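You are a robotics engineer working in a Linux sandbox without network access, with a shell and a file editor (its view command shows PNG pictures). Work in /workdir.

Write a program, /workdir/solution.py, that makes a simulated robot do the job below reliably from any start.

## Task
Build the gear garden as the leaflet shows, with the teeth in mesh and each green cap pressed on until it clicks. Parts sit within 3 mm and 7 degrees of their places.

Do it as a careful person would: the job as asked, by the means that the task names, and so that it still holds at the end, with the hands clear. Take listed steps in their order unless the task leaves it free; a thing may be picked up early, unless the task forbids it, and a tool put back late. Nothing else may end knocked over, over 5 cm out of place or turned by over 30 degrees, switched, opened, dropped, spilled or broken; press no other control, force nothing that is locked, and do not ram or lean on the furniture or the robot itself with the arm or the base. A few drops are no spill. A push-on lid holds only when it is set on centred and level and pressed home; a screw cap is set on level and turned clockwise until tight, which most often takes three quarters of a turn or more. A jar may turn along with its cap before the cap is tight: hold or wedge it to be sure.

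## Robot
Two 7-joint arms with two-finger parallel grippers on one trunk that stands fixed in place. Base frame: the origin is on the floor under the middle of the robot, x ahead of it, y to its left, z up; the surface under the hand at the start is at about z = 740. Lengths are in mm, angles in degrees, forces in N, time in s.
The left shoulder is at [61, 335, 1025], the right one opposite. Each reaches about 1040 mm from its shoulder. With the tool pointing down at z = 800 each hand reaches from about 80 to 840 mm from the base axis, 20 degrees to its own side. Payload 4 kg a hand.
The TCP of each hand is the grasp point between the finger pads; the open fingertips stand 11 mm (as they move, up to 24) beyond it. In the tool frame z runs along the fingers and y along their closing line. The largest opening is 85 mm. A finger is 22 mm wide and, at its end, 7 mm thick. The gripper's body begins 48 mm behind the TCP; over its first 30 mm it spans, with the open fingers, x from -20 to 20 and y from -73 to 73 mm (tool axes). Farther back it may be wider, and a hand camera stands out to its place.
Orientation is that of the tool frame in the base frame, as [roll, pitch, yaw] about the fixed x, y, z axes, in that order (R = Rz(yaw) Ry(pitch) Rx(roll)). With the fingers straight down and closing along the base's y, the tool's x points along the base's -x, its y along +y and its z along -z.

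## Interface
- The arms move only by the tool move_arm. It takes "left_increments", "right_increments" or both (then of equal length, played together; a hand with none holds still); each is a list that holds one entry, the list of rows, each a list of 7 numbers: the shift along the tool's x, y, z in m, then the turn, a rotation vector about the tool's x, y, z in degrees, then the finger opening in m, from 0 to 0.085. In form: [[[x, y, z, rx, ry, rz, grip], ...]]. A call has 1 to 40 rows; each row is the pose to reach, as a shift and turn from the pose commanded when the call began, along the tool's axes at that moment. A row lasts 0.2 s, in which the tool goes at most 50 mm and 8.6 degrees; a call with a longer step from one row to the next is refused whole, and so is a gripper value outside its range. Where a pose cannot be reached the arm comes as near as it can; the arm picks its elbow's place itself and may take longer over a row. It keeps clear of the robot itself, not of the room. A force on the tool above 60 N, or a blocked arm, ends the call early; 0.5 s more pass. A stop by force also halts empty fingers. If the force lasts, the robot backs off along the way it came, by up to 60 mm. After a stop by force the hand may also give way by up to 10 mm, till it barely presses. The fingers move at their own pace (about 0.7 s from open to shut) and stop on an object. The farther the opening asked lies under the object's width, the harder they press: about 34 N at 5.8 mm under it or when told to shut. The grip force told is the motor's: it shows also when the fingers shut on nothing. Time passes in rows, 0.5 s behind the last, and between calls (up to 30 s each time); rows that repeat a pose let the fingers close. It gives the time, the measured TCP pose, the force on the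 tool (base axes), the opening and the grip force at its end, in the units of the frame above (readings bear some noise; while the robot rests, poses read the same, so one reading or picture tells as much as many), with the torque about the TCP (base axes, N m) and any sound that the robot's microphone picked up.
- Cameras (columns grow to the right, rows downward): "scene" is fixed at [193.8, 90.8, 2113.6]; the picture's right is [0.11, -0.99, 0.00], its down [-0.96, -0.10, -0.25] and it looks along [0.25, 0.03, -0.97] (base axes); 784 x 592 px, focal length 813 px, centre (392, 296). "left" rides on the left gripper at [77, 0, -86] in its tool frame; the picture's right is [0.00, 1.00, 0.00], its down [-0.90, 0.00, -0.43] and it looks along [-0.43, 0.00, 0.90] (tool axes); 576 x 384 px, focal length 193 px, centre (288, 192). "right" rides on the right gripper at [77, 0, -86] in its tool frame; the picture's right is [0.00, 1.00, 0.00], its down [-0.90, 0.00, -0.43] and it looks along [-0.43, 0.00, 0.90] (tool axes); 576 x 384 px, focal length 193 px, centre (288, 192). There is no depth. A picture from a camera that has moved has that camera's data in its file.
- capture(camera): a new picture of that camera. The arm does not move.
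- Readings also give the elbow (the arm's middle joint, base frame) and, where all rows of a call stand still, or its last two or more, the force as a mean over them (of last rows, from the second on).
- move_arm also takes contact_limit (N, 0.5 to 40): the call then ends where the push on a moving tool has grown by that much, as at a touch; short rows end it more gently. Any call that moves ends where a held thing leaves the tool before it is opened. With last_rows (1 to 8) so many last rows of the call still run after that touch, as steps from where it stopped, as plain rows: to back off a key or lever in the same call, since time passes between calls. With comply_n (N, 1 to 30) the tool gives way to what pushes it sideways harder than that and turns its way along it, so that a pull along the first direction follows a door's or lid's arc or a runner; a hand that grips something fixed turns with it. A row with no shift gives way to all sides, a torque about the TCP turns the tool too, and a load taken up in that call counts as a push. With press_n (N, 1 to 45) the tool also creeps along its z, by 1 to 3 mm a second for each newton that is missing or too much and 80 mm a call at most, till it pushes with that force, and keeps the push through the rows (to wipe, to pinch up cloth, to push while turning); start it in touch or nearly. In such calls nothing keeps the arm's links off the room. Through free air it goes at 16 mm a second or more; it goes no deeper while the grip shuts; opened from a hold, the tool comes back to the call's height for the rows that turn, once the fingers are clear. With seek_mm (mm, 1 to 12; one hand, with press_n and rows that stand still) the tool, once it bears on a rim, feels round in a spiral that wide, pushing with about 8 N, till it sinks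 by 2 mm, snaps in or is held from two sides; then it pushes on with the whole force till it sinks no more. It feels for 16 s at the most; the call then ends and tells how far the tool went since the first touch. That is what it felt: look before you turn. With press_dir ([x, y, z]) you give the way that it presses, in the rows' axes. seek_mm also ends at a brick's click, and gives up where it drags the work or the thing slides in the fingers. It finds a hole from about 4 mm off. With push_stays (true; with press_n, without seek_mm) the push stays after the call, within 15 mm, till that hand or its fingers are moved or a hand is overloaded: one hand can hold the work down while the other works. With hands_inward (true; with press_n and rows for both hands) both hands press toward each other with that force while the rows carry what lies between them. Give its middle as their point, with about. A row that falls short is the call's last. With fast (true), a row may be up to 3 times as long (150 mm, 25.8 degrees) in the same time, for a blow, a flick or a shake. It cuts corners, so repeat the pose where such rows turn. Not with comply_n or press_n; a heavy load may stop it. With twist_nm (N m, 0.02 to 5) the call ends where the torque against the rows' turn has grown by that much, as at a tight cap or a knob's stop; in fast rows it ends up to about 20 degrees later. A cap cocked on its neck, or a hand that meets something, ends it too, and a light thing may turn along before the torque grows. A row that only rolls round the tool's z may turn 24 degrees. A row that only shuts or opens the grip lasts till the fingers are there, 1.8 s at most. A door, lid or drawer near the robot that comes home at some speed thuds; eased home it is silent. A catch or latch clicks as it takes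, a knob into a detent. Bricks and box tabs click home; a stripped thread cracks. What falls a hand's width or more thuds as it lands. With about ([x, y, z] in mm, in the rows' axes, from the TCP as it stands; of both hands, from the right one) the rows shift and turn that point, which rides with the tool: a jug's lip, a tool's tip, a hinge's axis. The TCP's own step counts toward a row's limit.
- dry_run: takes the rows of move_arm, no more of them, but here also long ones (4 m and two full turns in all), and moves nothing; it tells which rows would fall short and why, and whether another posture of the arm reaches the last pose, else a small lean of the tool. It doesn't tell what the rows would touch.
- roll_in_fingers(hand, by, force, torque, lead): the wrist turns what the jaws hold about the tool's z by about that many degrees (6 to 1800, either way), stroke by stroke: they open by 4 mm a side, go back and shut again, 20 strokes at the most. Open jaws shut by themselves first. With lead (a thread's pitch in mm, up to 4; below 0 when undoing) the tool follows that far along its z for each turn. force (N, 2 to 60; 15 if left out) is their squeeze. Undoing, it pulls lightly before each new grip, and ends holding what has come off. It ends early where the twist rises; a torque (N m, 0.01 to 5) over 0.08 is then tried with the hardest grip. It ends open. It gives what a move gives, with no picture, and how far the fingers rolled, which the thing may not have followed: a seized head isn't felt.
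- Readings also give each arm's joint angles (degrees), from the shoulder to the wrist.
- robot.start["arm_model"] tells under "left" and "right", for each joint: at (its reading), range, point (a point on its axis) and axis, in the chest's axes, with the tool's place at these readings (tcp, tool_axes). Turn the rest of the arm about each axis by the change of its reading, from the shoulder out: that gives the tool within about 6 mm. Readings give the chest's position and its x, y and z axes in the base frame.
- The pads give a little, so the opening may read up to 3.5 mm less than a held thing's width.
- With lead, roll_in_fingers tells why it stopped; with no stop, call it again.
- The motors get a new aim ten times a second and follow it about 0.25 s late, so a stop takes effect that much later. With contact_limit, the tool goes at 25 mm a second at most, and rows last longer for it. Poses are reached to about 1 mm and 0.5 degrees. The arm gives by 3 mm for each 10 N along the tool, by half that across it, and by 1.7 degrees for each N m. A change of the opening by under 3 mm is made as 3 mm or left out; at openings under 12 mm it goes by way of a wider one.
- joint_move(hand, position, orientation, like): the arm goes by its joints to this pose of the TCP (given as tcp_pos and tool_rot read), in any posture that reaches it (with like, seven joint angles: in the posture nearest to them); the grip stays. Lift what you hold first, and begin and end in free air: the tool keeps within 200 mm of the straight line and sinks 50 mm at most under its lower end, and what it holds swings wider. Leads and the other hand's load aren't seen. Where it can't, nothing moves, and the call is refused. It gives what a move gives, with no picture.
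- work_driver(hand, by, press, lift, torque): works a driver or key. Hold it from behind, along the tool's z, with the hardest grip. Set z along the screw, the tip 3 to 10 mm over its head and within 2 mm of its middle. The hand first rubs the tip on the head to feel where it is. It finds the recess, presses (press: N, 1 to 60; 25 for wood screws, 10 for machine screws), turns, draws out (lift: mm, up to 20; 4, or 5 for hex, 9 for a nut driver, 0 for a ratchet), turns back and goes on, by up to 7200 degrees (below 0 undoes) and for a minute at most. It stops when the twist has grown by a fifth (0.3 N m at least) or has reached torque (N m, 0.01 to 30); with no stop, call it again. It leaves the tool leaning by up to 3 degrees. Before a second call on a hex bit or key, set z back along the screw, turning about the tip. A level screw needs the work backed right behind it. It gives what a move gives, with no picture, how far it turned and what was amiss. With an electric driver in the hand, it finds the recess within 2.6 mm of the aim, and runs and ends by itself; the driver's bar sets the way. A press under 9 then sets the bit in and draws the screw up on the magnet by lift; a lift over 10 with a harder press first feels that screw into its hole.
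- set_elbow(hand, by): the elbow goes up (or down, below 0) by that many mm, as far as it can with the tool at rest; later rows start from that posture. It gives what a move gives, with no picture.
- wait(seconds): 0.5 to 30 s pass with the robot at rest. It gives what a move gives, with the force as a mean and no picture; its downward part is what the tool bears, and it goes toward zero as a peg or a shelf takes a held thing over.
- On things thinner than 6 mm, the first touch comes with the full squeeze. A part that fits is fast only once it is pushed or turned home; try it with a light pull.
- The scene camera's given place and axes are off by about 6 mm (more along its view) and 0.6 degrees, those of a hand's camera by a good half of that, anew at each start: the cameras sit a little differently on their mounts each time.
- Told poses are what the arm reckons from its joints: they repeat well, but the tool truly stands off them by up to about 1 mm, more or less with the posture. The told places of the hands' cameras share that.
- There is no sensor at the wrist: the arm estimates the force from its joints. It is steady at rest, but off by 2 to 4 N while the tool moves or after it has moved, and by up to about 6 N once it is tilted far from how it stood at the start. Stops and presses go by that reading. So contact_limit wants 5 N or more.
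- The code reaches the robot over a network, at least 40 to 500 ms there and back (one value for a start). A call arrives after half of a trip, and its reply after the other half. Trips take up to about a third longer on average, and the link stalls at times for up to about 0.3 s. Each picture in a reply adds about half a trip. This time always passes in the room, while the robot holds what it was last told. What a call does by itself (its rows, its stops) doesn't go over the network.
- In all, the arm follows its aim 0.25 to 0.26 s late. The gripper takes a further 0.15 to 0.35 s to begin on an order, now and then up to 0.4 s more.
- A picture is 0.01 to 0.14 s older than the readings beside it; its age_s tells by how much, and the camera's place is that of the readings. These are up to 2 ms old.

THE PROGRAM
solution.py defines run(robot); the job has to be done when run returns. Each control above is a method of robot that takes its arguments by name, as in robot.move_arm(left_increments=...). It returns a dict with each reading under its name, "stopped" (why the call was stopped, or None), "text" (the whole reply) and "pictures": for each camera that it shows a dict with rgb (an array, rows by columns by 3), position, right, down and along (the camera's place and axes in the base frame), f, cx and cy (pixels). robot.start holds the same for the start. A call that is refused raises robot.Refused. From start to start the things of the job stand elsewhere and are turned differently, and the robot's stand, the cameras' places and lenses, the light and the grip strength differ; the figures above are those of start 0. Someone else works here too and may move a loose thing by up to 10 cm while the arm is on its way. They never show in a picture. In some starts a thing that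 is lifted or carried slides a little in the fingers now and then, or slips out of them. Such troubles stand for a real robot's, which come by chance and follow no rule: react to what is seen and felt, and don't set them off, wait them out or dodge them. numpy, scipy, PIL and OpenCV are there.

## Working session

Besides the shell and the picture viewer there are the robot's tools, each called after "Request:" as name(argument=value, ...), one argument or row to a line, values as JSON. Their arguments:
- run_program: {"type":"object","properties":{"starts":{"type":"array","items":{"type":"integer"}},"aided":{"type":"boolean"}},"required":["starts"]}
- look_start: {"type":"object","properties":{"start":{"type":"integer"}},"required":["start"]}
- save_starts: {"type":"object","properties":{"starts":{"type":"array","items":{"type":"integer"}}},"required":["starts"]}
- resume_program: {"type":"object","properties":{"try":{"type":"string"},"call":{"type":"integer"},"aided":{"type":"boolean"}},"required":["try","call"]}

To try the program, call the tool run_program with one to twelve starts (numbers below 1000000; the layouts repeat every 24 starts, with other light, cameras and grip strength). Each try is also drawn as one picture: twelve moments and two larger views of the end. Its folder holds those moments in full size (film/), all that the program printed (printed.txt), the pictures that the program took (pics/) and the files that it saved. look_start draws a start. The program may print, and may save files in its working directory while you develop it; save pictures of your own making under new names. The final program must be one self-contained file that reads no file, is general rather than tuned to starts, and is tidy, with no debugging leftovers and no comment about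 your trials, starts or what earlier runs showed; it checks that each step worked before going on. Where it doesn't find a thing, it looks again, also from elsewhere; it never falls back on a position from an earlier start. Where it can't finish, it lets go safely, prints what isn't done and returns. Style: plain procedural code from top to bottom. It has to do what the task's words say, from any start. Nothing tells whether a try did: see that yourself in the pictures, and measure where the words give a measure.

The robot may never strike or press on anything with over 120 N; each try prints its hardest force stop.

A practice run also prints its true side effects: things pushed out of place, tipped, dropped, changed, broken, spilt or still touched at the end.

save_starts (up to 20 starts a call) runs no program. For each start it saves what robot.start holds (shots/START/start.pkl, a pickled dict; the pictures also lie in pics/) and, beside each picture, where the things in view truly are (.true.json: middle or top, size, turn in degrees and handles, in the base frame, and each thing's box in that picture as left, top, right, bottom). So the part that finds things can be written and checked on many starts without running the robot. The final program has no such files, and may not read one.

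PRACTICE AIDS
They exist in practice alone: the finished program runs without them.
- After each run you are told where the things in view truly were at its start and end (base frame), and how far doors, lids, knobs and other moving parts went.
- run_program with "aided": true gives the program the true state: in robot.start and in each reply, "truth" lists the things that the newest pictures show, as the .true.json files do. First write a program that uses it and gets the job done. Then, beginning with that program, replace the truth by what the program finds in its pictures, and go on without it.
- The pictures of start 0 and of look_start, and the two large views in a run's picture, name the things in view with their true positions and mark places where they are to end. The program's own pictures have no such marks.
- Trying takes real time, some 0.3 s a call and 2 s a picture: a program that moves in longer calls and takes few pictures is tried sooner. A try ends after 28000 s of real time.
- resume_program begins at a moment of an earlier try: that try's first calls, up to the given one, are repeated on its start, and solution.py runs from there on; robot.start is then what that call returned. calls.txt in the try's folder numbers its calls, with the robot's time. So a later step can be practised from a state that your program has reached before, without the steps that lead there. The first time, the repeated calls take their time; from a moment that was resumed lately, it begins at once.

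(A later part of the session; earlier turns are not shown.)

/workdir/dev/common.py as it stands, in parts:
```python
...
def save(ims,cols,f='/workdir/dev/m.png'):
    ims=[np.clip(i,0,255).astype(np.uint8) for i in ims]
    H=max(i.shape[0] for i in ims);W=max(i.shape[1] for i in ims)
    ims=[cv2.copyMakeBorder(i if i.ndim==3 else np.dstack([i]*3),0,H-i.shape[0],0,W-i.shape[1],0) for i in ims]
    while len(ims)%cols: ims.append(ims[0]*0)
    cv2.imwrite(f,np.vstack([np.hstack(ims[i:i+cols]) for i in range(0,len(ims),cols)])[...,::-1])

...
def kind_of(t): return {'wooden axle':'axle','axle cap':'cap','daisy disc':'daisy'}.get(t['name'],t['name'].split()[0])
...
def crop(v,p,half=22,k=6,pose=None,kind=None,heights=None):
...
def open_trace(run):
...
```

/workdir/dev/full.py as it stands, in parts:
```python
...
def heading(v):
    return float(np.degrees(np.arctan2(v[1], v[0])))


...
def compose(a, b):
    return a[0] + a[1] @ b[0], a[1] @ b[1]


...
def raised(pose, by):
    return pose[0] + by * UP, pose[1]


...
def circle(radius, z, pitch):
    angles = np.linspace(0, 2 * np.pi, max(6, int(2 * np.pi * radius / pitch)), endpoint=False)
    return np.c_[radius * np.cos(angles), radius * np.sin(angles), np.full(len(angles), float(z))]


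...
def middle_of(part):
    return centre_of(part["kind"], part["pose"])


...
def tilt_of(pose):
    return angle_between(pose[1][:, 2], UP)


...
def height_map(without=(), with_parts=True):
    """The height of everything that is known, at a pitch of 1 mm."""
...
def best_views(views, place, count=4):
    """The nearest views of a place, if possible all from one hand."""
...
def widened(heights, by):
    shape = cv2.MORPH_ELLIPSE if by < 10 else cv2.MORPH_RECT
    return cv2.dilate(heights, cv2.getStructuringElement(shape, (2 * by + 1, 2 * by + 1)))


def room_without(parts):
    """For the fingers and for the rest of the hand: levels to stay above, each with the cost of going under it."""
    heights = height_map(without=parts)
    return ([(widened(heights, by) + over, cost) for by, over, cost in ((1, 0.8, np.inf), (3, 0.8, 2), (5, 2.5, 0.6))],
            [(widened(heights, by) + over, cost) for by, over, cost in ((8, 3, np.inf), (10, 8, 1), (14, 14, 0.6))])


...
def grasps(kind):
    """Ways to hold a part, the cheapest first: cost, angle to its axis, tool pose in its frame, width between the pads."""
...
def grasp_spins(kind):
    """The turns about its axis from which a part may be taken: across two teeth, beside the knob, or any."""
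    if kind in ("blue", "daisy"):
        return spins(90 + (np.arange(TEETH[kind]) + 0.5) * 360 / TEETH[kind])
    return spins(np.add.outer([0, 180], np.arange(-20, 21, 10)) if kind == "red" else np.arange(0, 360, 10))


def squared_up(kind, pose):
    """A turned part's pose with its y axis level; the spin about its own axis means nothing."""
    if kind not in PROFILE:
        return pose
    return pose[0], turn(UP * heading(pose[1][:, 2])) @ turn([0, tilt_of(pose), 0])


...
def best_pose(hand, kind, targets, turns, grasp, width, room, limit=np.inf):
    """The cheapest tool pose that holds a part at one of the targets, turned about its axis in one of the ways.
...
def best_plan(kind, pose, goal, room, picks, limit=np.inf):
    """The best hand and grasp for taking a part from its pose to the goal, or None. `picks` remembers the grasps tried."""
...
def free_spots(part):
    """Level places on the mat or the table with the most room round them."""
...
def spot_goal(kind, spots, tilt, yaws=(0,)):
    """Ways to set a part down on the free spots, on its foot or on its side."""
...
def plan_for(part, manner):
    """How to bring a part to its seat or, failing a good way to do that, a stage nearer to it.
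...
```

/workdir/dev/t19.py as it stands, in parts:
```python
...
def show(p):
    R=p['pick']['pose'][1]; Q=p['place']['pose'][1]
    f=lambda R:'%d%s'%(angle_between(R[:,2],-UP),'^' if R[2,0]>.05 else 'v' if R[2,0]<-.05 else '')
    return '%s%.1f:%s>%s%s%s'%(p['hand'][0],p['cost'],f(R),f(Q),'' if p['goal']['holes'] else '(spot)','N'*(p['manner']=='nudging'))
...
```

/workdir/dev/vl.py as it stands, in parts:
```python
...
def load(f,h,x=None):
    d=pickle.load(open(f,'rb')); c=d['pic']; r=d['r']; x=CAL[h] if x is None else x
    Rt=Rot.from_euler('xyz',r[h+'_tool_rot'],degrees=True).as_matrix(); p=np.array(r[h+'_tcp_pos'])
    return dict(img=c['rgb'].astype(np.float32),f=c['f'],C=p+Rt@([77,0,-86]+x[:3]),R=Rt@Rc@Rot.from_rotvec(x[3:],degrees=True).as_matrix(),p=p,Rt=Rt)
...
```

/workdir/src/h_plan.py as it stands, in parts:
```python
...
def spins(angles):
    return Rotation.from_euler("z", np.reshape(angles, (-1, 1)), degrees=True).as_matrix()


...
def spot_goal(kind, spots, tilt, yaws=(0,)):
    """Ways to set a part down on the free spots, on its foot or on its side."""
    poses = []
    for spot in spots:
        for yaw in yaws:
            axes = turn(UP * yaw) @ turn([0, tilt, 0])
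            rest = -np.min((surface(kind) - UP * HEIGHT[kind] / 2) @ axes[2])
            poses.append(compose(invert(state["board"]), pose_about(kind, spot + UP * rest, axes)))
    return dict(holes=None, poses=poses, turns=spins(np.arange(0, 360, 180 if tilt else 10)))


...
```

```bash
cd /workdir && head -60 runs/020_start4/log.txt; echo; head -70 runs/020_start19/log.txt
```

```text
   52   37 calibrate left (array([594.7, 164.6, 771. ]), -0.04686842834317876) [ 1.6 -3.1 -1.4  0.2 -0.1  0.3]
  134   98 calibrate right (array([595.6, 164.7, 770.8]), 0.11989443701374557) [-1.1  2.6  1.1 -0.3  0.1  0.3]
  163  127 blocks [([515.0, 25.0], [675.0, 305.0], 771), ([469.0, -195.0], [951.0, 525.0], 749), ([507.0, -161.0], [591.0, -33.0], 770), ([831.0, -47.0], [1107.0, 377.0], 1000)]
  163  187   found 0.74 red [630.9 474.4 760.8] t0 h-90 err [-0.1 -0.6 -0.2] t0 yaw -0.1
  163  187   found 0.73 yellow [754.6 108.3 760.8] t0 h16
  163  187   found 0.74 blue [508.9 472.6 757.1] t0 h-8 err [-0.1 -0.4  0.1] t0 yaw -0.0
  163  187   found 0.78 orange [560.8 358.4 760.9] t0 h49 err [-0.2 -0.6 -0.1] t0 yaw -0.5
  163  187   found 0.69 purple [771.  494.6 760.3] t0 h8 err [ 0.  -0.4 -0.7] t0 yaw -0.3
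  163  187   found 0.66 pink [754.7 336.2 760.9] t0 h8 err [-0.3 -0.8 -0.1] t0 yaw -0.2
  163  187   found 0.80 daisy [762.9 -95.4 765.4] t0 h0 err [-0.1 -0.4  0.4] t0 yaw 0.2
  163  187   found 0.70 cap [ 649.2 -176.5  757.7] t0 h-180 err [ 0.2 -0.5  0.7] t0
  163  187   found 0.70 cap [656.3 -79.5 758.2] t0 h70 err [ 0.3 -0.5  1.2] t0
  163  187   found 0.69 cap [666.1 -35.4 758. ] t0 h21
  163  187   found 0.68 cap [ 480.6 -193.3  757.2] t0 h60 err [ 0.6 -0.3  0.2] t0
  163  187   found 0.67 cap [ 716.9 -224.   748.7] t180 h20
  163  187   found 0.63 cap [ 480.5 -138.5  757.3] t0 h118 err [ 0.5 -0.5  0.3] t0
  163  187   found 0.70 axle [708.4 243.1 774.1] t0 h153 err [-0.6 -0.9  0.1] t0
  163  187   found 0.68 axle [762.6  24.2 775.3] t0 h139 err [-0.4 -0.8  1.3] t0
  163  187   found 0.68 axle [522.6  -3.2 763.7] t63 h88 err [ 0.6 -0.2  0.7] t64
  163  187   found 0.60 axle [ 701.9 -112.1  775. ] t0 h111 err [-0.1 -0.1  1. ] t0
  163  187   found 0.45 axle [472.3 -72.4 774.9] t0 h-107 err [ 0.3 -0.4  0.9] t0
  163  187   found 0.41 axle [ 579.8 -243.9  749.1] t100 h-81 err [0.8 0.1 1.1] t99
  163  187 find_parts 20 views, to #37 missing {}
  198  208    refit #39 True 0.44 axle [ 579.2 -244.4  748.7] t99 h-81 err [ 0.2 -0.4  0.7] t99
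  208  217    refit #41 True 0.41 axle [ 579.3 -244.2  749.1] t101 h-81 err [ 0.3 -0.2  1.1] t99
  208  221 PLAN axle right cost 4.5 pick [ 581.1 -255.8  770.2] lean 16v side -81 open 21.8 | place [ 393.1 -220.9  769.5] lean 15v side 0 None 
  224  228    grip 0.0 -> 12.0 30.6
  230  235    in hand #43 12.0 axle [ 382.2 -220.5  836.1] t99 h0 err [ 0.2 -0.5  0.1] t99 | moved [0.2 0.1 0.3] [ 0.   0.9 -0. ] 
  242  246    lower short 2.3 xy [0.8 0.4] F [1.3 0.2 4.3]
  253  255    refit #46 False 0.41 axle [ 381.9 -220.7  750.5] t100 h0 err [0.9 2.3 1.5] t100
  253  255    forget axle [ 381.9 -220.7  750.5] t100 h0 err [0.9 2.3 1.5] t100 None
  253  256   found 0.39 axle [ 384.9 -224.1  747.8] t98 h3 err [ 3.9 -1.1 -1.2] t100
  253  256 find_parts 2 views, to #46 missing {}
  258  260    refit #48 True 0.41 axle [ 384.3 -224.1  747.1] t100 h4 err [ 3.3 -1.1 -1.9] t100
  258  260 find_parts 2 views, to #48 missing {}
  274  273    refit #50 False 0.41 axle [ 384.3 -224.1  747.1] t100 h4 err [ 3.3 -1.1 -1.9] t100
  274  273    forget axle [ 384.3 -224.1  747.1] t100 h4 err [ 3.3 -1.1 -1.9] t100 None
  274  274   found 0.54 axle [ 379.3 -223.9  748.5] t100 h4 err [-1.7 -0.9 -0.5] t100
  274  274 find_parts 2 views, to #50 missing {}
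  291  285    refit #52 True 0.50 axle [ 380.8 -223.8  748.9] t99 h3 err [-0.2 -0.8 -0.1] t100
  291  285 find_parts 2 views, to #52 missing {}
  291  287 PLAN axle right cost 6.2 pick [ 400.2 -222.7  767.3] lean 39v side 3 open 21.8 | place [603.5 238.5 799. ] lean 60^ side -10 1 
  305  294    grip 0.0 -> 11.7 31.2
  312  303    in hand #54 11.7 axle [593.2 281.5 853.7] t1 h-141 err [ 0.2 -0.5  0.7] t1 | moved [0.3 0.  0.3] [0.  0.6 0.5] 
  312  303    seat 1 offset None
  322  312    lower short 0.8 xy [0.3 0.2] F [-0.5  1.7  5.3]
  331  319    refit #57 True 0.71 axle [624.7 234.9 782.9] t0 h163 err [ 0.7 -0.1 -0.1] t0
  331  319 find_parts 2 views, to #57 missing {}
  340  326    refit #59 True 0.70 axle [522.9  -3.1 763.6] t64 h88 err [ 0.9 -0.1  0.6] t64
  340  326 find_parts 2 views, to #59 missing {}
  340  327 PLAN axle right cost 3.6 pick [523.3   9.4 785.4] lean 29v side 88 open 21.8 | place [608.6 177.6 803.6] lean 35^ side 90 2 
  353  335    grip 0.0 -> 11.7 30.9
  359  342    in hand #61 11.7 axle [569.3 185.8 852.5] t0 h128 err [ 0.3 -1.2  0.5] t1 | moved [-0.3 -0.  -0. ] [ 0.  -0.2  0. ] 
  359  342    seat 2 offset [ 0.4 -0.1  0. ]
  370  352    lower short 0.4 xy [-0.1  0.5] F [0.9 0.7 4.2]
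  378  359    refit #64 True 0.67 axle [609.2 192.2 781.9] t0 h130 err [ 0.2 -0.8 -1.1] t0
  378  359 find_parts 2 views, to #64 missing {}
  386  365    refit #66 True 0.82 axle [ 702.5 -112.6  774.6] t0 h-118 err [ 0.5 -0.6  0.6] t0
  386  365 find_parts 2 views, to #66 missing {}
  386  366 PLAN axle right cost 0.9 pick [ 702.5 -112.6  793.5] lean 0v side 22 open 21.8 | place [590.7  61.  801.8] lean 0v side 30 5 

   41   31 calibrate left (array([595.7, 115. , 770.8]), 0.07247783900448837) [-4.1  0.3  1.7 -0.1  0.1  0.2]
  102   83 calibrate right (array([595. , 115. , 771.2]), 0.0923235345575781) [ 0.3  3.  -5.6 -0.1 -0.  -0.2]
  122  109 blocks [([516.0, -25.0], [676.0, 255.0], 771), ([470.0, -243.0], [956.0, 475.0], 749), ([506.0, -211.0], [590.0, -83.0], 770), ([829.0, -99.0], [1113.0, 327.0], 1000)]
  122  176   found 0.67 red [581.  308.  760.6] t0 h93 err [ 1.   0.  -0.4] t0 yaw -0.0
  122  176   found 0.77 yellow [672.1 324.  760.3] t0 h13 err [ 1.1  0.  -0.7] t0 yaw -0.3
  122  176   found 0.67 blue [449.1 392.3 752.5] t11 h11 err [ 1.1  0.3 -0.5] t11 yaw -0.0
  122  176   found 0.66 orange [396.  289.3 751.3] t0 h1
  122  176   found 0.66 purple [733.1 464.9 760.7] t0 h25 err [ 1.1 -0.1 -0.3] t0 yaw -0.1
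  122  176   found 0.59 pink [748.  214.5 760.4] t0 h-7 err [ 1.  -0.5 -0.6] t0 yaw -0.1
  122  176   found 0.86 daisy [ 762.6 -145.   765.4] t0 h0 err [-0.4  0.   0.4] t0 yaw 0.0
  122  176   found 0.73 cap [ 646.9 -195.8  757.5] t0 h156 err [-0.1  0.2  0.5] t0
  122  176   found 0.72 cap [ 699.5 -107.9  757.5] t0 h179 err [-0.5  0.1  0.5] t0
  122  176   found 0.72 cap [645.5 -69.7 757.8] t0 h-158
  122  176   found 0.70 cap [741.7  68.4 757.3] t0 h-174 err [ 0.7 -0.6  0.3] t0
  122  176   found 0.69 cap [ 631.7 -254.   748.9] t90 h95
  122  176   found 0.64 cap [ 455.8 -240.7  750.4] t90 h-178 err [-0.2  0.3  0.4] t88
  122  176   found 0.66 axle [582.7 -54.  764.6] t63 h90 err [-0.3  0.   1.6] t66
  122  176   found 0.64 axle [742.5 -81.8 774.8] t0 h-24 err [-0.5  0.2  0.8] t0
  122  176   found 0.60 axle [ 464.5 -144.6  753.8] t119 h-164 err [-0.5  0.4 -0.2] t118
  122  176   found 0.60 axle [390.9 308.8 765.4] t6 h32
  122  176   found 0.57 axle [774.9  15.9 773.6] t0 h141 err [ 0.9 -1.1 -0.4] t0
  122  176   found 0.44 axle [425.8 -56.9 765.5] t0 h-75 err [-0.2 -0.9  0.5] t0
  122  176 find_parts 21 views, to #38 missing {}
  158  195    refit #40 True 0.49 axle [426.1 -55.7 764.8] t0 h8 err [ 0.1  0.3 -0.2] t0
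  170  204    refit #42 True 0.53 axle [ 464.1 -146.4  755.8] t117 h-164 err [-0.9 -1.4  1.8] t118
  170  205 PLAN axle left cost 8.0 pick [ 441.  -153.1  767.4] lean 57^ side 16 open 21.8 | place [569.5  11.2 799. ] lean 60v side -180 5 
  178  210    lower short 15.2 xy [ 1.  -0.2] F [-0.1  1.1  1. ]
  178  210 TROUBLE in pick_up the left hand touched something on its way to the axle
  196  223    refit #45 True 0.58 axle [ 464.3 -146.7  754.4] t118 h-162 err [-0.7 -1.7  0.4] t118
  196  224 PLAN axle left cost 9.4 pick [ 443.7 -153.6  767.2] lean 48v side -162 open 21.8 | place [601.5  29.9 796. ] lean 70^ side -120 5 
  204  229    lower short 16.5 xy [ 1.2 -0.9] F [-1.3  0.4  1.3]
  204  229 TROUBLE in pick_up the left hand touched something on its way to the axle
  220  241    refit #48 True 0.55 axle [ 465.  -146.9  755.3] t120 h-161 err [ 0.  -1.9  1.3] t118
  220  242 PLAN axle left cost 12.7 pick [ 441.1 -155.   763.8] lean 65^ side 19 open 21.8 | place [570.7  11.2 800.3] lean 55v side -180 5 
  229  247    lower short 16.2 xy [ 0.1 -0.3] F [-0.7  1.   0.4]
  229  247 TROUBLE in pick_up the left hand touched something on its way to the axle
  250  265    refit #51 True 0.59 axle [ 465.4 -145.9  753.9] t119 h-162 err [ 0.4 -0.9 -0.1] t118
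  250  271 PLAN axle left cost 5.4 pick [ 452.8 -150.   772.4] lean 19^ side 18 open 21.8 | place [ 385.7 -153.5  770.1] lean 0^ side -90 None 
  262  277    lower short 12.5 xy [ 0.4 -0. ] F [-0.1  0.3  0.9]
  262  277 TROUBLE in pick_up the left hand touched something on its way to the axle
  282  295    refit #54 True 0.64 axle [ 464.8 -146.5  753.8] t118 h-161 err [-0.2 -0.5 -0.2] t118
  282  300 PLAN axle left cost 5.3 pick [ 452.5 -150.9  772.5] lean 18v side -161 open 21.8 | place [ 394.  -160.6  770.1] lean 0^ side -60 None 
  294  306    lower short 11.5 xy [ 0.4 -0.4] F [ 0.6 -1.4  0.5]
  294  306 TROUBLE in pick_up the left hand touched something on its way to the axle
  313  322    refit #57 True 0.63 axle [ 465.3 -146.1  754.7] t118 h-160 err [ 0.3 -0.1  0.7] t118
  313  327 PLAN axle left cost 9.4 pick [ 453.  -150.5  773.3] lean 18^ side 20 open 21.8 | place [ 390.7 -148.5  770.1] lean 0^ side -90 None 
  324  333    lower short 11.5 xy [ 0.2 -0.6] F [-1.2  0.2  0.1]
  324  333 TROUBLE in pick_up the left hand touched something on its way to the axle
  344  349    refit #60 True 0.73 axle [ 465.2 -146.3  754. ] t119 h-161 err [ 0.2 -0.3 -0. ] t118
  344  356 PLAN axle left cost 9.3 pick [ 452.7 -150.7  772.5] lean 19v side -161 open 21.8 | place [ 394.  -160.6  770.1] lean 0^ side -60 None 
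  356  361    lower short 11.7 xy [-0.  -0.5] F [ 0.  -0.5  1. ]
  356  361 TROUBLE in pick_up the left hand touched something on its way to the axle
  379  380    refit #63 True 0.68 axle [ 464.3 -145.6  754.2] t119 h-161 err [-0.7  0.4  0.2] t118
  379  386 PLAN axle right cost 11.0 pick [ 450.  -146.5  772.4] lean 26v side -165 open 21.8 | place [ 394.1 -147.9  770.3] lean 11v side 88 None 
  391  391    lower short 15.4 xy [0.7 0.3] F [ 2.6 -1.7  1.4]
  391  391 TROUBLE in pick_up the right hand touched something on its way to the axle
  408  407    refit #66 True 0.58 axle [ 464.5 -145.3  754.6] t119 h-160 err [-0.5  0.7  0.6] t118
  408  414 PLAN axle right cost 11.6 pick [ 450.  -146.3  772.6] lean 26^ side 15 open 21.8 | place [ 394.1 -147.9  770.3] lean 11^ side -92 None 
  420  419    lower short 15.2 xy [0.4 0.5] F [ 1.6 -0.6  3.1]
  420  419 TROUBLE in pick_up the right hand touched something on its way to the axle
  438  436    refit #69 True 0.63 axle [ 465.2 -146.1  754.9] t119 h-161 err [ 0.2 -0.1  0.9] t118
  438  444 PLAN axle left cost 13.4 pick [ 452.8 -150.5  773.5] lean 19^ side 19 open 21.8 | place [ 385.7 -148.5  770.1] lean 0v side -90 None 
  450  450    lower short 11.4 xy [ 0.9 -0.5] F [ 0.3 -0.2 -0.4]
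  450  450 TROUBLE in pick_up the left hand touched something on its way to the axle
  461  456 end
```

```bash
cd /workdir/dev && cat > t30.py <<'E'
from t19 import *
V=open_trace('020_start9'); state['parts']=V[177]['parts']
for p in state['parts']:
    if p['hole'] is None: print(p['kind'],middle_of(p),'t%.0f h%.0f'%(tilt_of(p['pose']),heading(p['pose'][1][:,2])))
print([(b[0].min(0).round().tolist(), b[0].max(0).round().tolist(), round(b[1])) for b in state['blocks']], state['table'])
ground = height_map(with_parts=False)
state["tall"] = widened(ground * (ground > state["table"] + TRAVEL_HEIGHT), 20)
part=[p for p in state['parts'] if p['hole'] is None][0]
for dz in (0,1.5):
    part['pose']=raised(part['pose'],dz)
    room=room_without([part]); picks={}
    pose=squared_up('cap',part['pose'])
    for h in HANDS:
        ok=[]
        for n,(cost,pitch,grasp,width) in enumerate(grasps('cap')):
            if abs(pitch-180)<=56 :
                b=best_pose(h,'cap',[pose],grasp_spins('cap'),grasp,width,room)
                if b: ok.append((pitch,round(cost,1),round(b['cost'],1)))
        print(dz,h,len(ok),sorted(ok)[:12])
    print(free_spots(part))
    t=time.time(); p=plan_for(part,'plain'); print(p and show(p),time.time()-t)
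E
python t30.py
```

```text
cap [433.21 -58.85 747.23] t180 h63
[([515.0, 125.0], [675.0, 405.0], 771), ([467.0, -95.0], [961.0, 623.0], 749), ([507.0, -59.0], [587.0, 67.0], 770), ([831.0, 51.0], [1147.0, 473.0], 1000), ([-5.0, -815.0], [1195.0, -215.0], 800), ([-5.0, 745.0], [1195.0, 1345.0], 800), ([751.0, -7.0], [775.0, 17.0], 761), ([759.0, 1.0], [767.0, 9.0], 777)] 740.197442356675
0 left 198 [(125, np.float64(4.8), np.float64(4.4)), (125, np.float64(4.9), np.float64(4.4)), (125, np.float64(4.9), np.float64(4.4)), (125, np.float64(5.3), np.float64(4.4)), (125, np.float64(6.2), np.float64(4.4)), (130, np.float64(4.9), np.float64(3.7)), (130, np.float64(5.0), np.float64(3.7)), (130, np.float64(5.1), np.float64(3.8)), (130, np.float64(5.4), np.float64(3.8)), (130, np.float64(6.0), np.float64(3.8)), (135, np.float64(5.1), np.float64(2.3)), (135, np.float64(5.1), np.float64(2.3))]
0 right 193 [(130, np.float64(4.9), np.float64(5.4)), (130, np.float64(5.0), np.float64(5.4)), (130, np.float64(5.1), np.float64(5.4)), (130, np.float64(5.4), np.float64(5.3)), (130, np.float64(6.0), np.float64(5.3)), (135, np.float64(5.1), np.float64(2.3)), (135, np.float64(5.1), np.float64(2.3)), (135, np.float64(5.1), np.float64(4.5)), (135, np.float64(5.1), np.float64(4.5)), (135, np.float64(5.2), np.float64(2.3)), (135, np.float64(5.2), np.float64(4.5)), (135, np.float64(5.4), np.float64(2.3))]
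[array([410.11, -59.85, 740.2 ]), array([405.11,  10.15, 740.2 ]), array([410.11,  80.15, 740.2 ]), array([ 380.11, -124.85,  740.2 ]), array([420.11, 150.15, 740.2 ])]
None 3.5489916801452637
1.5 left 408 [(125, np.float64(4.8), np.float64(3.8)), (125, np.float64(4.9), np.float64(3.8)), (125, np.float64(4.9), np.float64(3.8)), (125, np.float64(5.3), np.float64(3.8)), (125, np.float64(5.8), np.float64(4.4)), (125, np.float64(5.9), np.float64(4.4)), (125, np.float64(5.9), np.float64(4.4)), (125, np.float64(6.0), np.float64(4.4)), (125, np.float64(6.2), np.float64(3.8)), (125, np.float64(6.4), np.float64(4.4)), (125, np.float64(7.4), np.float64(4.4)), (130, np.float64(4.9), np.float64(3.1))]
1.5 right 396 [(130, np.float64(4.9), np.float64(4.8)), (130, np.float64(5.0), np.float64(4.7)), (130, np.float64(5.1), np.float64(4.7)), (130, np.float64(5.4), np.float64(4.7)), (130, np.float64(6.0), np.float64(4.7)), (130, np.float64(6.0), np.float64(5.4)), (130, np.float64(6.0), np.float64(5.4)), (130, np.float64(6.1), np.float64(5.3)), (130, np.float64(6.4), np.float64(5.3)), (130, np.float64(7.0), np.float64(5.3)), (135, np.float64(5.1), np.float64(1.7)), (135, np.float64(5.1), np.float64(1.7))]
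[array([410.11, -59.85, 740.2 ]), array([405.11,  10.15, 740.2 ]), array([410.11,  80.15, 740.2 ]), array([ 380.11, -124.85,  740.2 ]), array([420.11, 150.15, 740.2 ])]
None 5.07767128944397
```

```bash
cd /workdir/dev && cat >> t30.py <<'E'
spots=free_spots(part)
standing = spot_goal('cap', spots, SELF_RIGHTING_TILT, range(0, 360, 20))
picks={}
for spot in spots[:2]:
    for yaw in range(0,360,30):
        lying=spot_goal('cap',[spot],90,[yaw])
        first=best_plan('cap',part['pose'],lying,room,picks)
        then=best_plan('cap',compose(state['board'],lying['poses'][0]),standing,room,{})
        f=lambda p:p and show(dict(p,manner=''))
        print(spot,yaw,f(first),f(then))
E
python t30.py | tail -24
```

```text
[410.11 -59.85 740.2 ] 0 None l7.9:19v>54^(spot)
[410.11 -59.85 740.2 ] 30 None r7.9:19v>54^(spot)
[410.11 -59.85 740.2 ] 60 None r7.9:19v>54^(spot)
[410.11 -59.85 740.2 ] 90 None r7.8:19v>54^(spot)
[410.11 -59.85 740.2 ] 120 None r7.8:19v>54^(spot)
[410.11 -59.85 740.2 ] 150 None r8.1:24v>49^(spot)
[410.11 -59.85 740.2 ] 180 None l8.5:19v>54^(spot)
[410.11 -59.85 740.2 ] 210 None l7.7:19v>54^(spot)
[410.11 -59.85 740.2 ] 240 None l7.8:19v>54^(spot)
[410.11 -59.85 740.2 ] 270 None l7.8:19v>54^(spot)
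[410.11 -59.85 740.2 ] 300 None l7.8:19v>54^(spot)
[410.11 -59.85 740.2 ] 330 None l7.8:19v>54^(spot)
[405.11  10.15 740.2 ] 0 None l7.9:19v>54^(spot)
[405.11  10.15 740.2 ] 30 None r7.9:19v>54^(spot)
[405.11  10.15 740.2 ] 60 None r7.8:19v>54^(spot)
[405.11  10.15 740.2 ] 90 None r7.8:19v>54^(spot)
[405.11  10.15 740.2 ] 120 None r7.8:19v>54^(spot)
[405.11  10.15 740.2 ] 150 None r7.9:24v>49^(spot)
[405.11  10.15 740.2 ] 180 None r8.9:24v>49^(spot)
[405.11  10.15 740.2 ] 210 None l7.9:24v>49^(spot)
[405.11  10.15 740.2 ] 240 None l7.8:19v>54^(spot)
[405.11  10.15 740.2 ] 270 None l7.8:19v>54^(spot)
[405.11  10.15 740.2 ] 300 None l7.8:19v>54^(spot)
[405.11  10.15 740.2 ] 330 None l7.8:19v>54^(spot)
```

```bash
cd /workdir && python - <<'E'
import re
p='src/h_plan.py'; s=open(p).read()
s=s.replace("turns=spins(np.arange(0, 360, 180 if tilt else 10)))","turns=spins(np.arange(0, 360, 180 if tilt == SELF_RIGHTING_TILT else 10)))")
open(p,'w').write(s)
E
cd dev; python t30.py | tail -30 | cut -c1-200; time python t19.py 37 4 9 0 19
```

```text
[array([410.11, -59.85, 740.2 ]), array([405.11,  10.15, 740.2 ]), array([410.11,  80.15, 740.2 ]), array([ 380.11, -124.85,  740.2 ]), array([420.11, 150.15, 740.2 ])]
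l11.5:50^>40v(spot) 5.2184531688690186
1.5 left 408 [(125, np.float64(4.8), np.float64(3.8)), (125, np.float64(4.9), np.float64(3.8)), (125, np.float64(4.9), np.float64(3.8)), (125, np.float64(5.3), np.float64(3.8)), (125, np.float64(5.8),
1.5 right 396 [(130, np.float64(4.9), np.float64(4.8)), (130, np.float64(5.0), np.float64(4.7)), (130, np.float64(5.1), np.float64(4.7)), (130, np.float64(5.4), np.float64(4.7)), (130, np.float64(6.0)
[array([410.11, -59.85, 740.2 ]), array([405.11,  10.15, 740.2 ]), array([410.11,  80.15, 740.2 ]), array([ 380.11, -124.85,  740.2 ]), array([420.11, 150.15, 740.2 ])]
l10.8:50^>40v(spot) 5.796825647354126
[410.11 -59.85 740.2 ] 0 l10.9:50^>40v(spot) l7.9:19v>54^(spot)
[410.11 -59.85 740.2 ] 30 l10.8:50^>40v(spot) r7.9:19v>54^(spot)
[410.11 -59.85 740.2 ] 60 l11.7:40v>50^(spot) r7.9:19v>54^(spot)
[410.11 -59.85 740.2 ] 90 None r7.8:19v>54^(spot)
[410.11 -59.85 740.2 ] 120 None r7.8:19v>54^(spot)
[410.11 -59.85 740.2 ] 150 r13.5:45^>45v(spot) r8.1:24v>49^(spot)
[410.11 -59.85 740.2 ] 180 l13.4:54^>35v(spot) l8.5:19v>54^(spot)
[410.11 -59.85 740.2 ] 210 l11.6:40v>50^(spot) l7.7:19v>54^(spot)
[410.11 -59.85 740.2 ] 240 l12.3:40v>50^(spot) l7.8:19v>54^(spot)
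[410.11 -59.85 740.2 ] 270 l11.1:50^>40v(spot) l7.8:19v>54^(spot)
[410.11 -59.85 740.2 ] 300 l13.1:50^>40v(spot) l7.8:19v>54^(spot)
[410.11 -59.85 740.2 ] 330 l12.5:50^>40v(spot) l7.8:19v>54^(spot)
[405.11  10.15 740.2 ] 0 l11.6:50^>40v(spot) l7.9:19v>54^(spot)
[405.11  10.15 740.2 ] 30 l10.8:50^>40v(spot) r7.9:19v>54^(spot)
[405.11  10.15 740.2 ] 60 l10.9:50^>40v(spot) r7.8:19v>54^(spot)
[405.11  10.15 740.2 ] 90 l10.9:50^>40v(spot) r7.8:19v>54^(spot)
[405.11  10.15 740.2 ] 120 l12.1:54^>35v(spot) r7.8:19v>54^(spot)
[405.11  10.15 740.2 ] 150 r13.4:45v>45^(spot) r7.9:24v>49^(spot)
[405.11  10.15 740.2 ] 180 l13.3:54^>35v(spot) r8.9:24v>49^(spot)
[405.11  10.15 740.2 ] 210 l12.3:40v>50^(spot) l7.9:24v>49^(spot)
[405.11  10.15 740.2 ] 240 l11.6:50^>40v(spot) l7.8:19v>54^(spot)
[405.11  10.15 740.2 ] 270 l11.5:50^>40v(spot) l7.8:19v>54^(spot)
[405.11  10.15 740.2 ] 300 r12.5:34v>55^(spot) l7.8:19v>54^(spot)
[405.11  10.15 740.2 ] 330 r13.3:45^>45v(spot) l7.8:19v>54^(spot)
4 7s axl[t99] r6.4:3v>4v(spot) l7.1:49^>50v@2 | axl[t64] l5.4:8^>55v@5
9 4s axl[t116] l9.9:46v>70^N@3 | axl[t100] r7.9:59^>40vN@5 | ora[t14] l4.8:0>14v@3
0 5s axl[t100] r9.4:29v>70^@1 | axl[t99] r9.8:28v>70^N@2 | axl[t99] l8.5:44v>54^@3 | blu[t17] l8.7:5>14v@2
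19 10s axl[t118] NONE | axl[t100] l7.5:65^>35v@5 | axl[t65] l5.8:15^>50v@2 | blu[t10] l7.1:2>9v@2 | cap[t88] l8.1:12^>4^(spot) l7.0:19v>54^(spot) l2.0:0>0@5
real	0m26.826s
user	0m26.051s
sys	0m0.580s
```

```bash
cd /workdir/dev && cat > t31.py <<'E'
from common import *
V=open_trace('020_start19')
P=V[39]['parts']
ims=[]
for p in P:
    if p['kind']=='axle' and (middle_of(p)[0]<470):
        vs=best_views(V[1:39],middle_of(p))
        for v in vs[:4]: ims.append(crop(v,middle_of(p),45,3,p['pose'],'axle'))
save(ims,4)
E
rm -f m.png; python t31.py
```

```text
(no output)
```

View /workdir/dev/m.png

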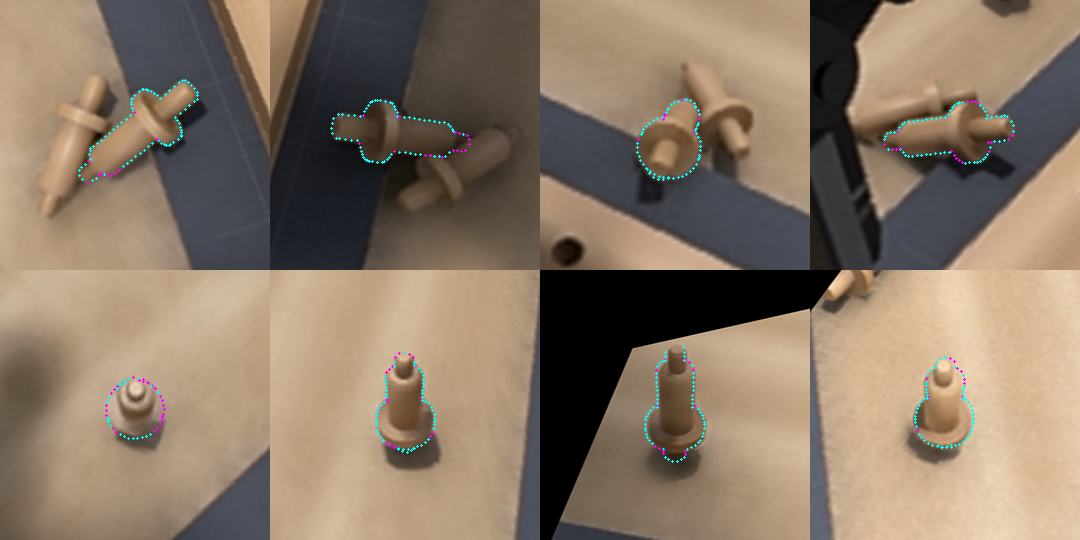

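```bash
cd /workdir/dev && cat > t31.py <<'E'
from common import *
V=open_trace('020_start19')
print(len(V))
for n in (38,39,40,41,60):
    print(n,V[n]['by'],V[n]['time'],[(p['kind'],middle_of(p).round()) for p in V[n]['parts'] if p['kind'] in('axle','orange')])
T={}
for v in V[1:]:
    for t in v['truth']:
        if kind_of(t) in('axle','orange'): T[tuple(np.round(t['centre'],-1))]=(kind_of(t),t['tilt'])
print(T)
c=np.array([391,305,760.])
ims=[crop(v,c,45,3) for v in best_views(V[1:39],c)]
save(ims,4)
E
rm -f m.png; python t31.py
```

```text
71
38 view_from 122.5 []
39 view_from 156.2 [('orange', array([396., 289., 751.])), ('axle', array([583., -54., 765.])), ('axle', array([743., -82., 775.])), ('axle', array([ 465., -145.,  754.])), ('axle', array([391., 309., 765.])), ('axle', array([775.,  16., 774.])), ('axle', array([426., -57., 766.]))]
40 view_from 157.9 [('orange', array([396., 289., 751.])), ('axle', array([583., -54., 765.])), ('axle', array([743., -82., 775.])), ('axle', array([ 465., -145.,  754.])), ('axle', array([391., 309., 765.])), ('axle', array([775.,  16., 774.])), ('axle', array([426., -57., 766.]))]
41 view_from 167.8 [('orange', array([396., 289., 751.])), ('axle', array([583., -54., 765.])), ('axle', array([743., -82., 775.])), ('axle', array([ 465., -145.,  754.])), ('axle', array([391., 309., 765.])), ('axle', array([775.,  16., 774.])), ('axle', array([426., -56., 765.]))]
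60 view_from 344.5 [('orange', array([396., 289., 751.])), ('axle', array([583., -54., 765.])), ('axle', array([743., -82., 775.])), ('axle', array([ 465., -146.,  755.])), ('axle', array([391., 309., 765.])), ('axle', array([775.,  16., 774.])), ('axle', array([426., -57., 764.]))]
{(np.float64(440.0), np.float64(-140.0), np.float64(750.0)): ('axle', 100), (np.float64(460.0), np.float64(-140.0), np.float64(750.0)): ('axle', 118), (np.float64(580.0), np.float64(-50.0), np.float64(760.0)): ('axle', 66), (np.float64(770.0), np.float64(20.0), np.float64(770.0)): ('axle', 0), (np.float64(400.0), np.float64(290.0), np.float64(750.0)): ('orange', 0), (np.float64(740.0), np.float64(-80.0), np.float64(770.0)): ('axle', 0), (np.float64(430.0), np.float64(-60.0), np.float64(760.0)): ('axle', 0), (np.float64(460.0), np.float64(-150.0), np.float64(750.0)): ('axle', 118)}
```

View /workdir/dev/m.png

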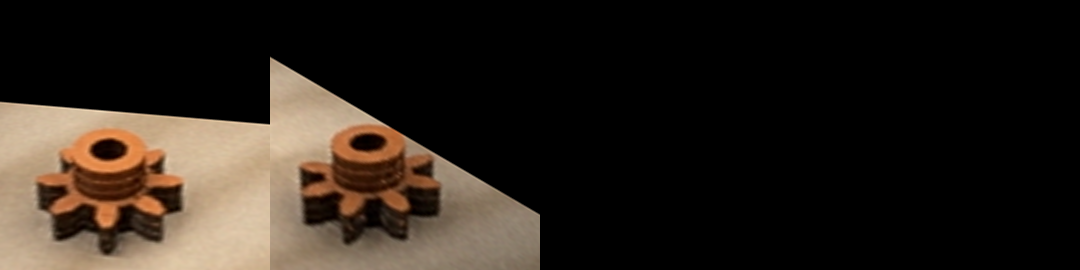

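```bash
cd /workdir && grep -n -B3 -A6 "fell short" runs/020_start10/log.txt | head -60; grep -n -i "short" runs/020_start10/calls.txt | head; tail -5 runs/020_start10/calls.txt | cut -c1-300
```

```text
135-  629  645    lower short -0.1 xy [ 0.2 -0.2] F [ 0.4 -1.7  0.7]
136-  635  652    refit #134 True 0.82 daisy [608.2 142.4 794.9] t0 h20 err [ 0.2 -0.6 -0.1] t0 yaw -0.2
137-  645  663    refit #136 True 0.62 cap [ 456.6 -237.4  749.8] t90 h-179 err [-0.4 -0.4 -0.2] t90
138:  657  672 TROUBLE in move the left hand fell short of its goal
139:  675  685 TROUBLE in move the left hand fell short of its goal
140:  691  696 TROUBLE in move the left hand fell short of its goal
141:  709  708 TROUBLE in move the left hand fell short of its goal
142:  725  718 TROUBLE in move the left hand fell short of its goal
143:  742  729 TROUBLE in move the left hand fell short of its goal
144:  758  740 TROUBLE in move the left hand fell short of its goal
145:  776  751 TROUBLE in move the left hand fell short of its goal
146:  793  762 TROUBLE in move the left hand fell short of its goal
147:  809  771 TROUBLE in move the left hand fell short of its goal
148-  817  776 end
585 814.5 s move_arm
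586 815.3 s joint_move
587 815.4 s dry_run
588 816.3 s move_arm
589 817.1 s joint_move
```

View /workdir/start0/pics/000_scene.png

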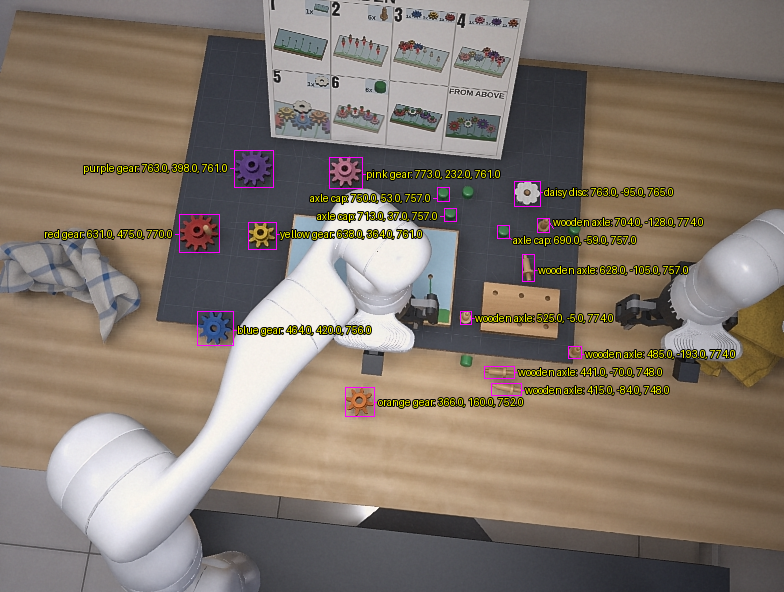

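```bash
cd /workdir && python - <<'E'
import cv2,numpy as np
ims=[cv2.resize(cv2.imread(f'shots/{s}/pics/000_scene.png'),(392,296)) for s in (1,2,3,5,9,19)]
cv2.imwrite('dev/m2.png',np.vstack([np.hstack(ims[:3]),np.hstack(ims[3:])]))
E
```

```text
(no output)
```

View /workdir/dev/m2.png

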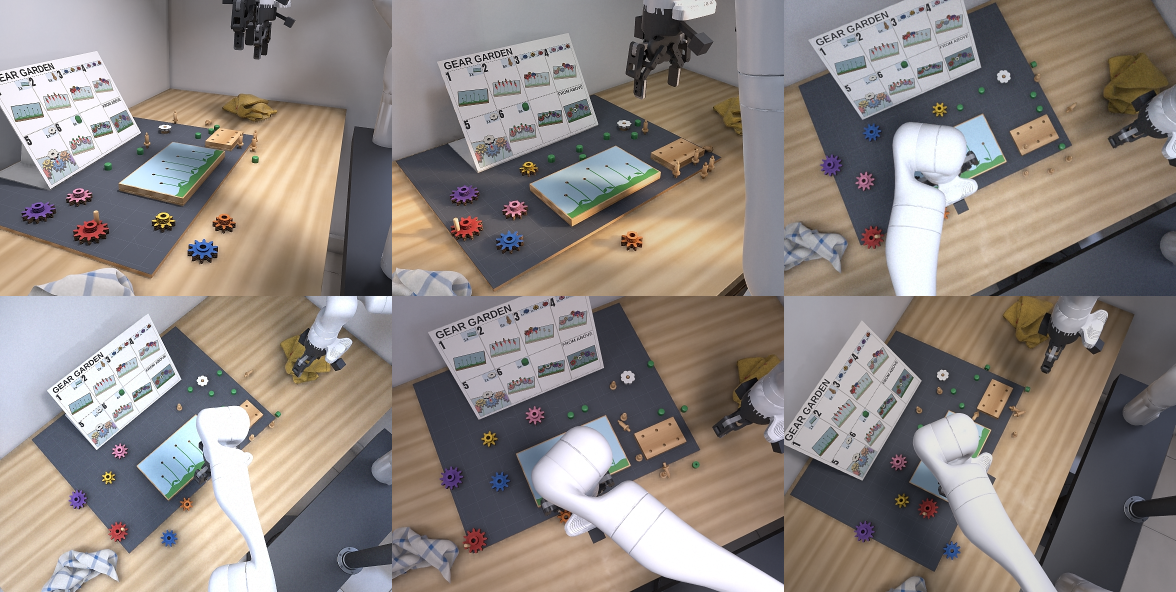

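```bash
cd /workdir && python - <<'E'
import json,numpy as np,cv2
ims=[]
for s in (1,2):
    c=json.load(open(f'shots/{s}/pics/000_scene.json')); T=json.load(open(f'shots/{s}/pics/000_scene.true.json'))['things']
    print(s,[t['centre'] for t in T if 'daisy' in t['name']],list(c))
    im=cv2.imread(f'shots/{s}/pics/000_scene.png')
    P=np.array(c['position']);R=np.array([c['right'],c['down'],c['along']])
    for y in (-500,-600,-700,-800):
        for x in range(300,1000,20):
            q=R@(np.array([x,y,740])-P); u=q[:2]/q[2]*c['f']+[c['cx'],c['cy']]
            cv2.circle(im,(int(u[0]),int(u[1])),1,{-500:(0,0,255),-600:(0,255,0),-700:(255,0,0),-800:(0,255,255)}[y],-1)
    ims.append(im[100:330,250:784])
cv2.imwrite('dev/m2.png',np.hstack(ims))
E
```

```text
1 [[763.0, -95.0, 765.0]] ['position', 'right', 'down', 'along', 'f', 'cx', 'cy', 'age_s']
2 [[763.0, -95.0, 765.0]] ['position', 'right', 'down', 'along', 'f', 'cx', 'cy', 'age_s']
```

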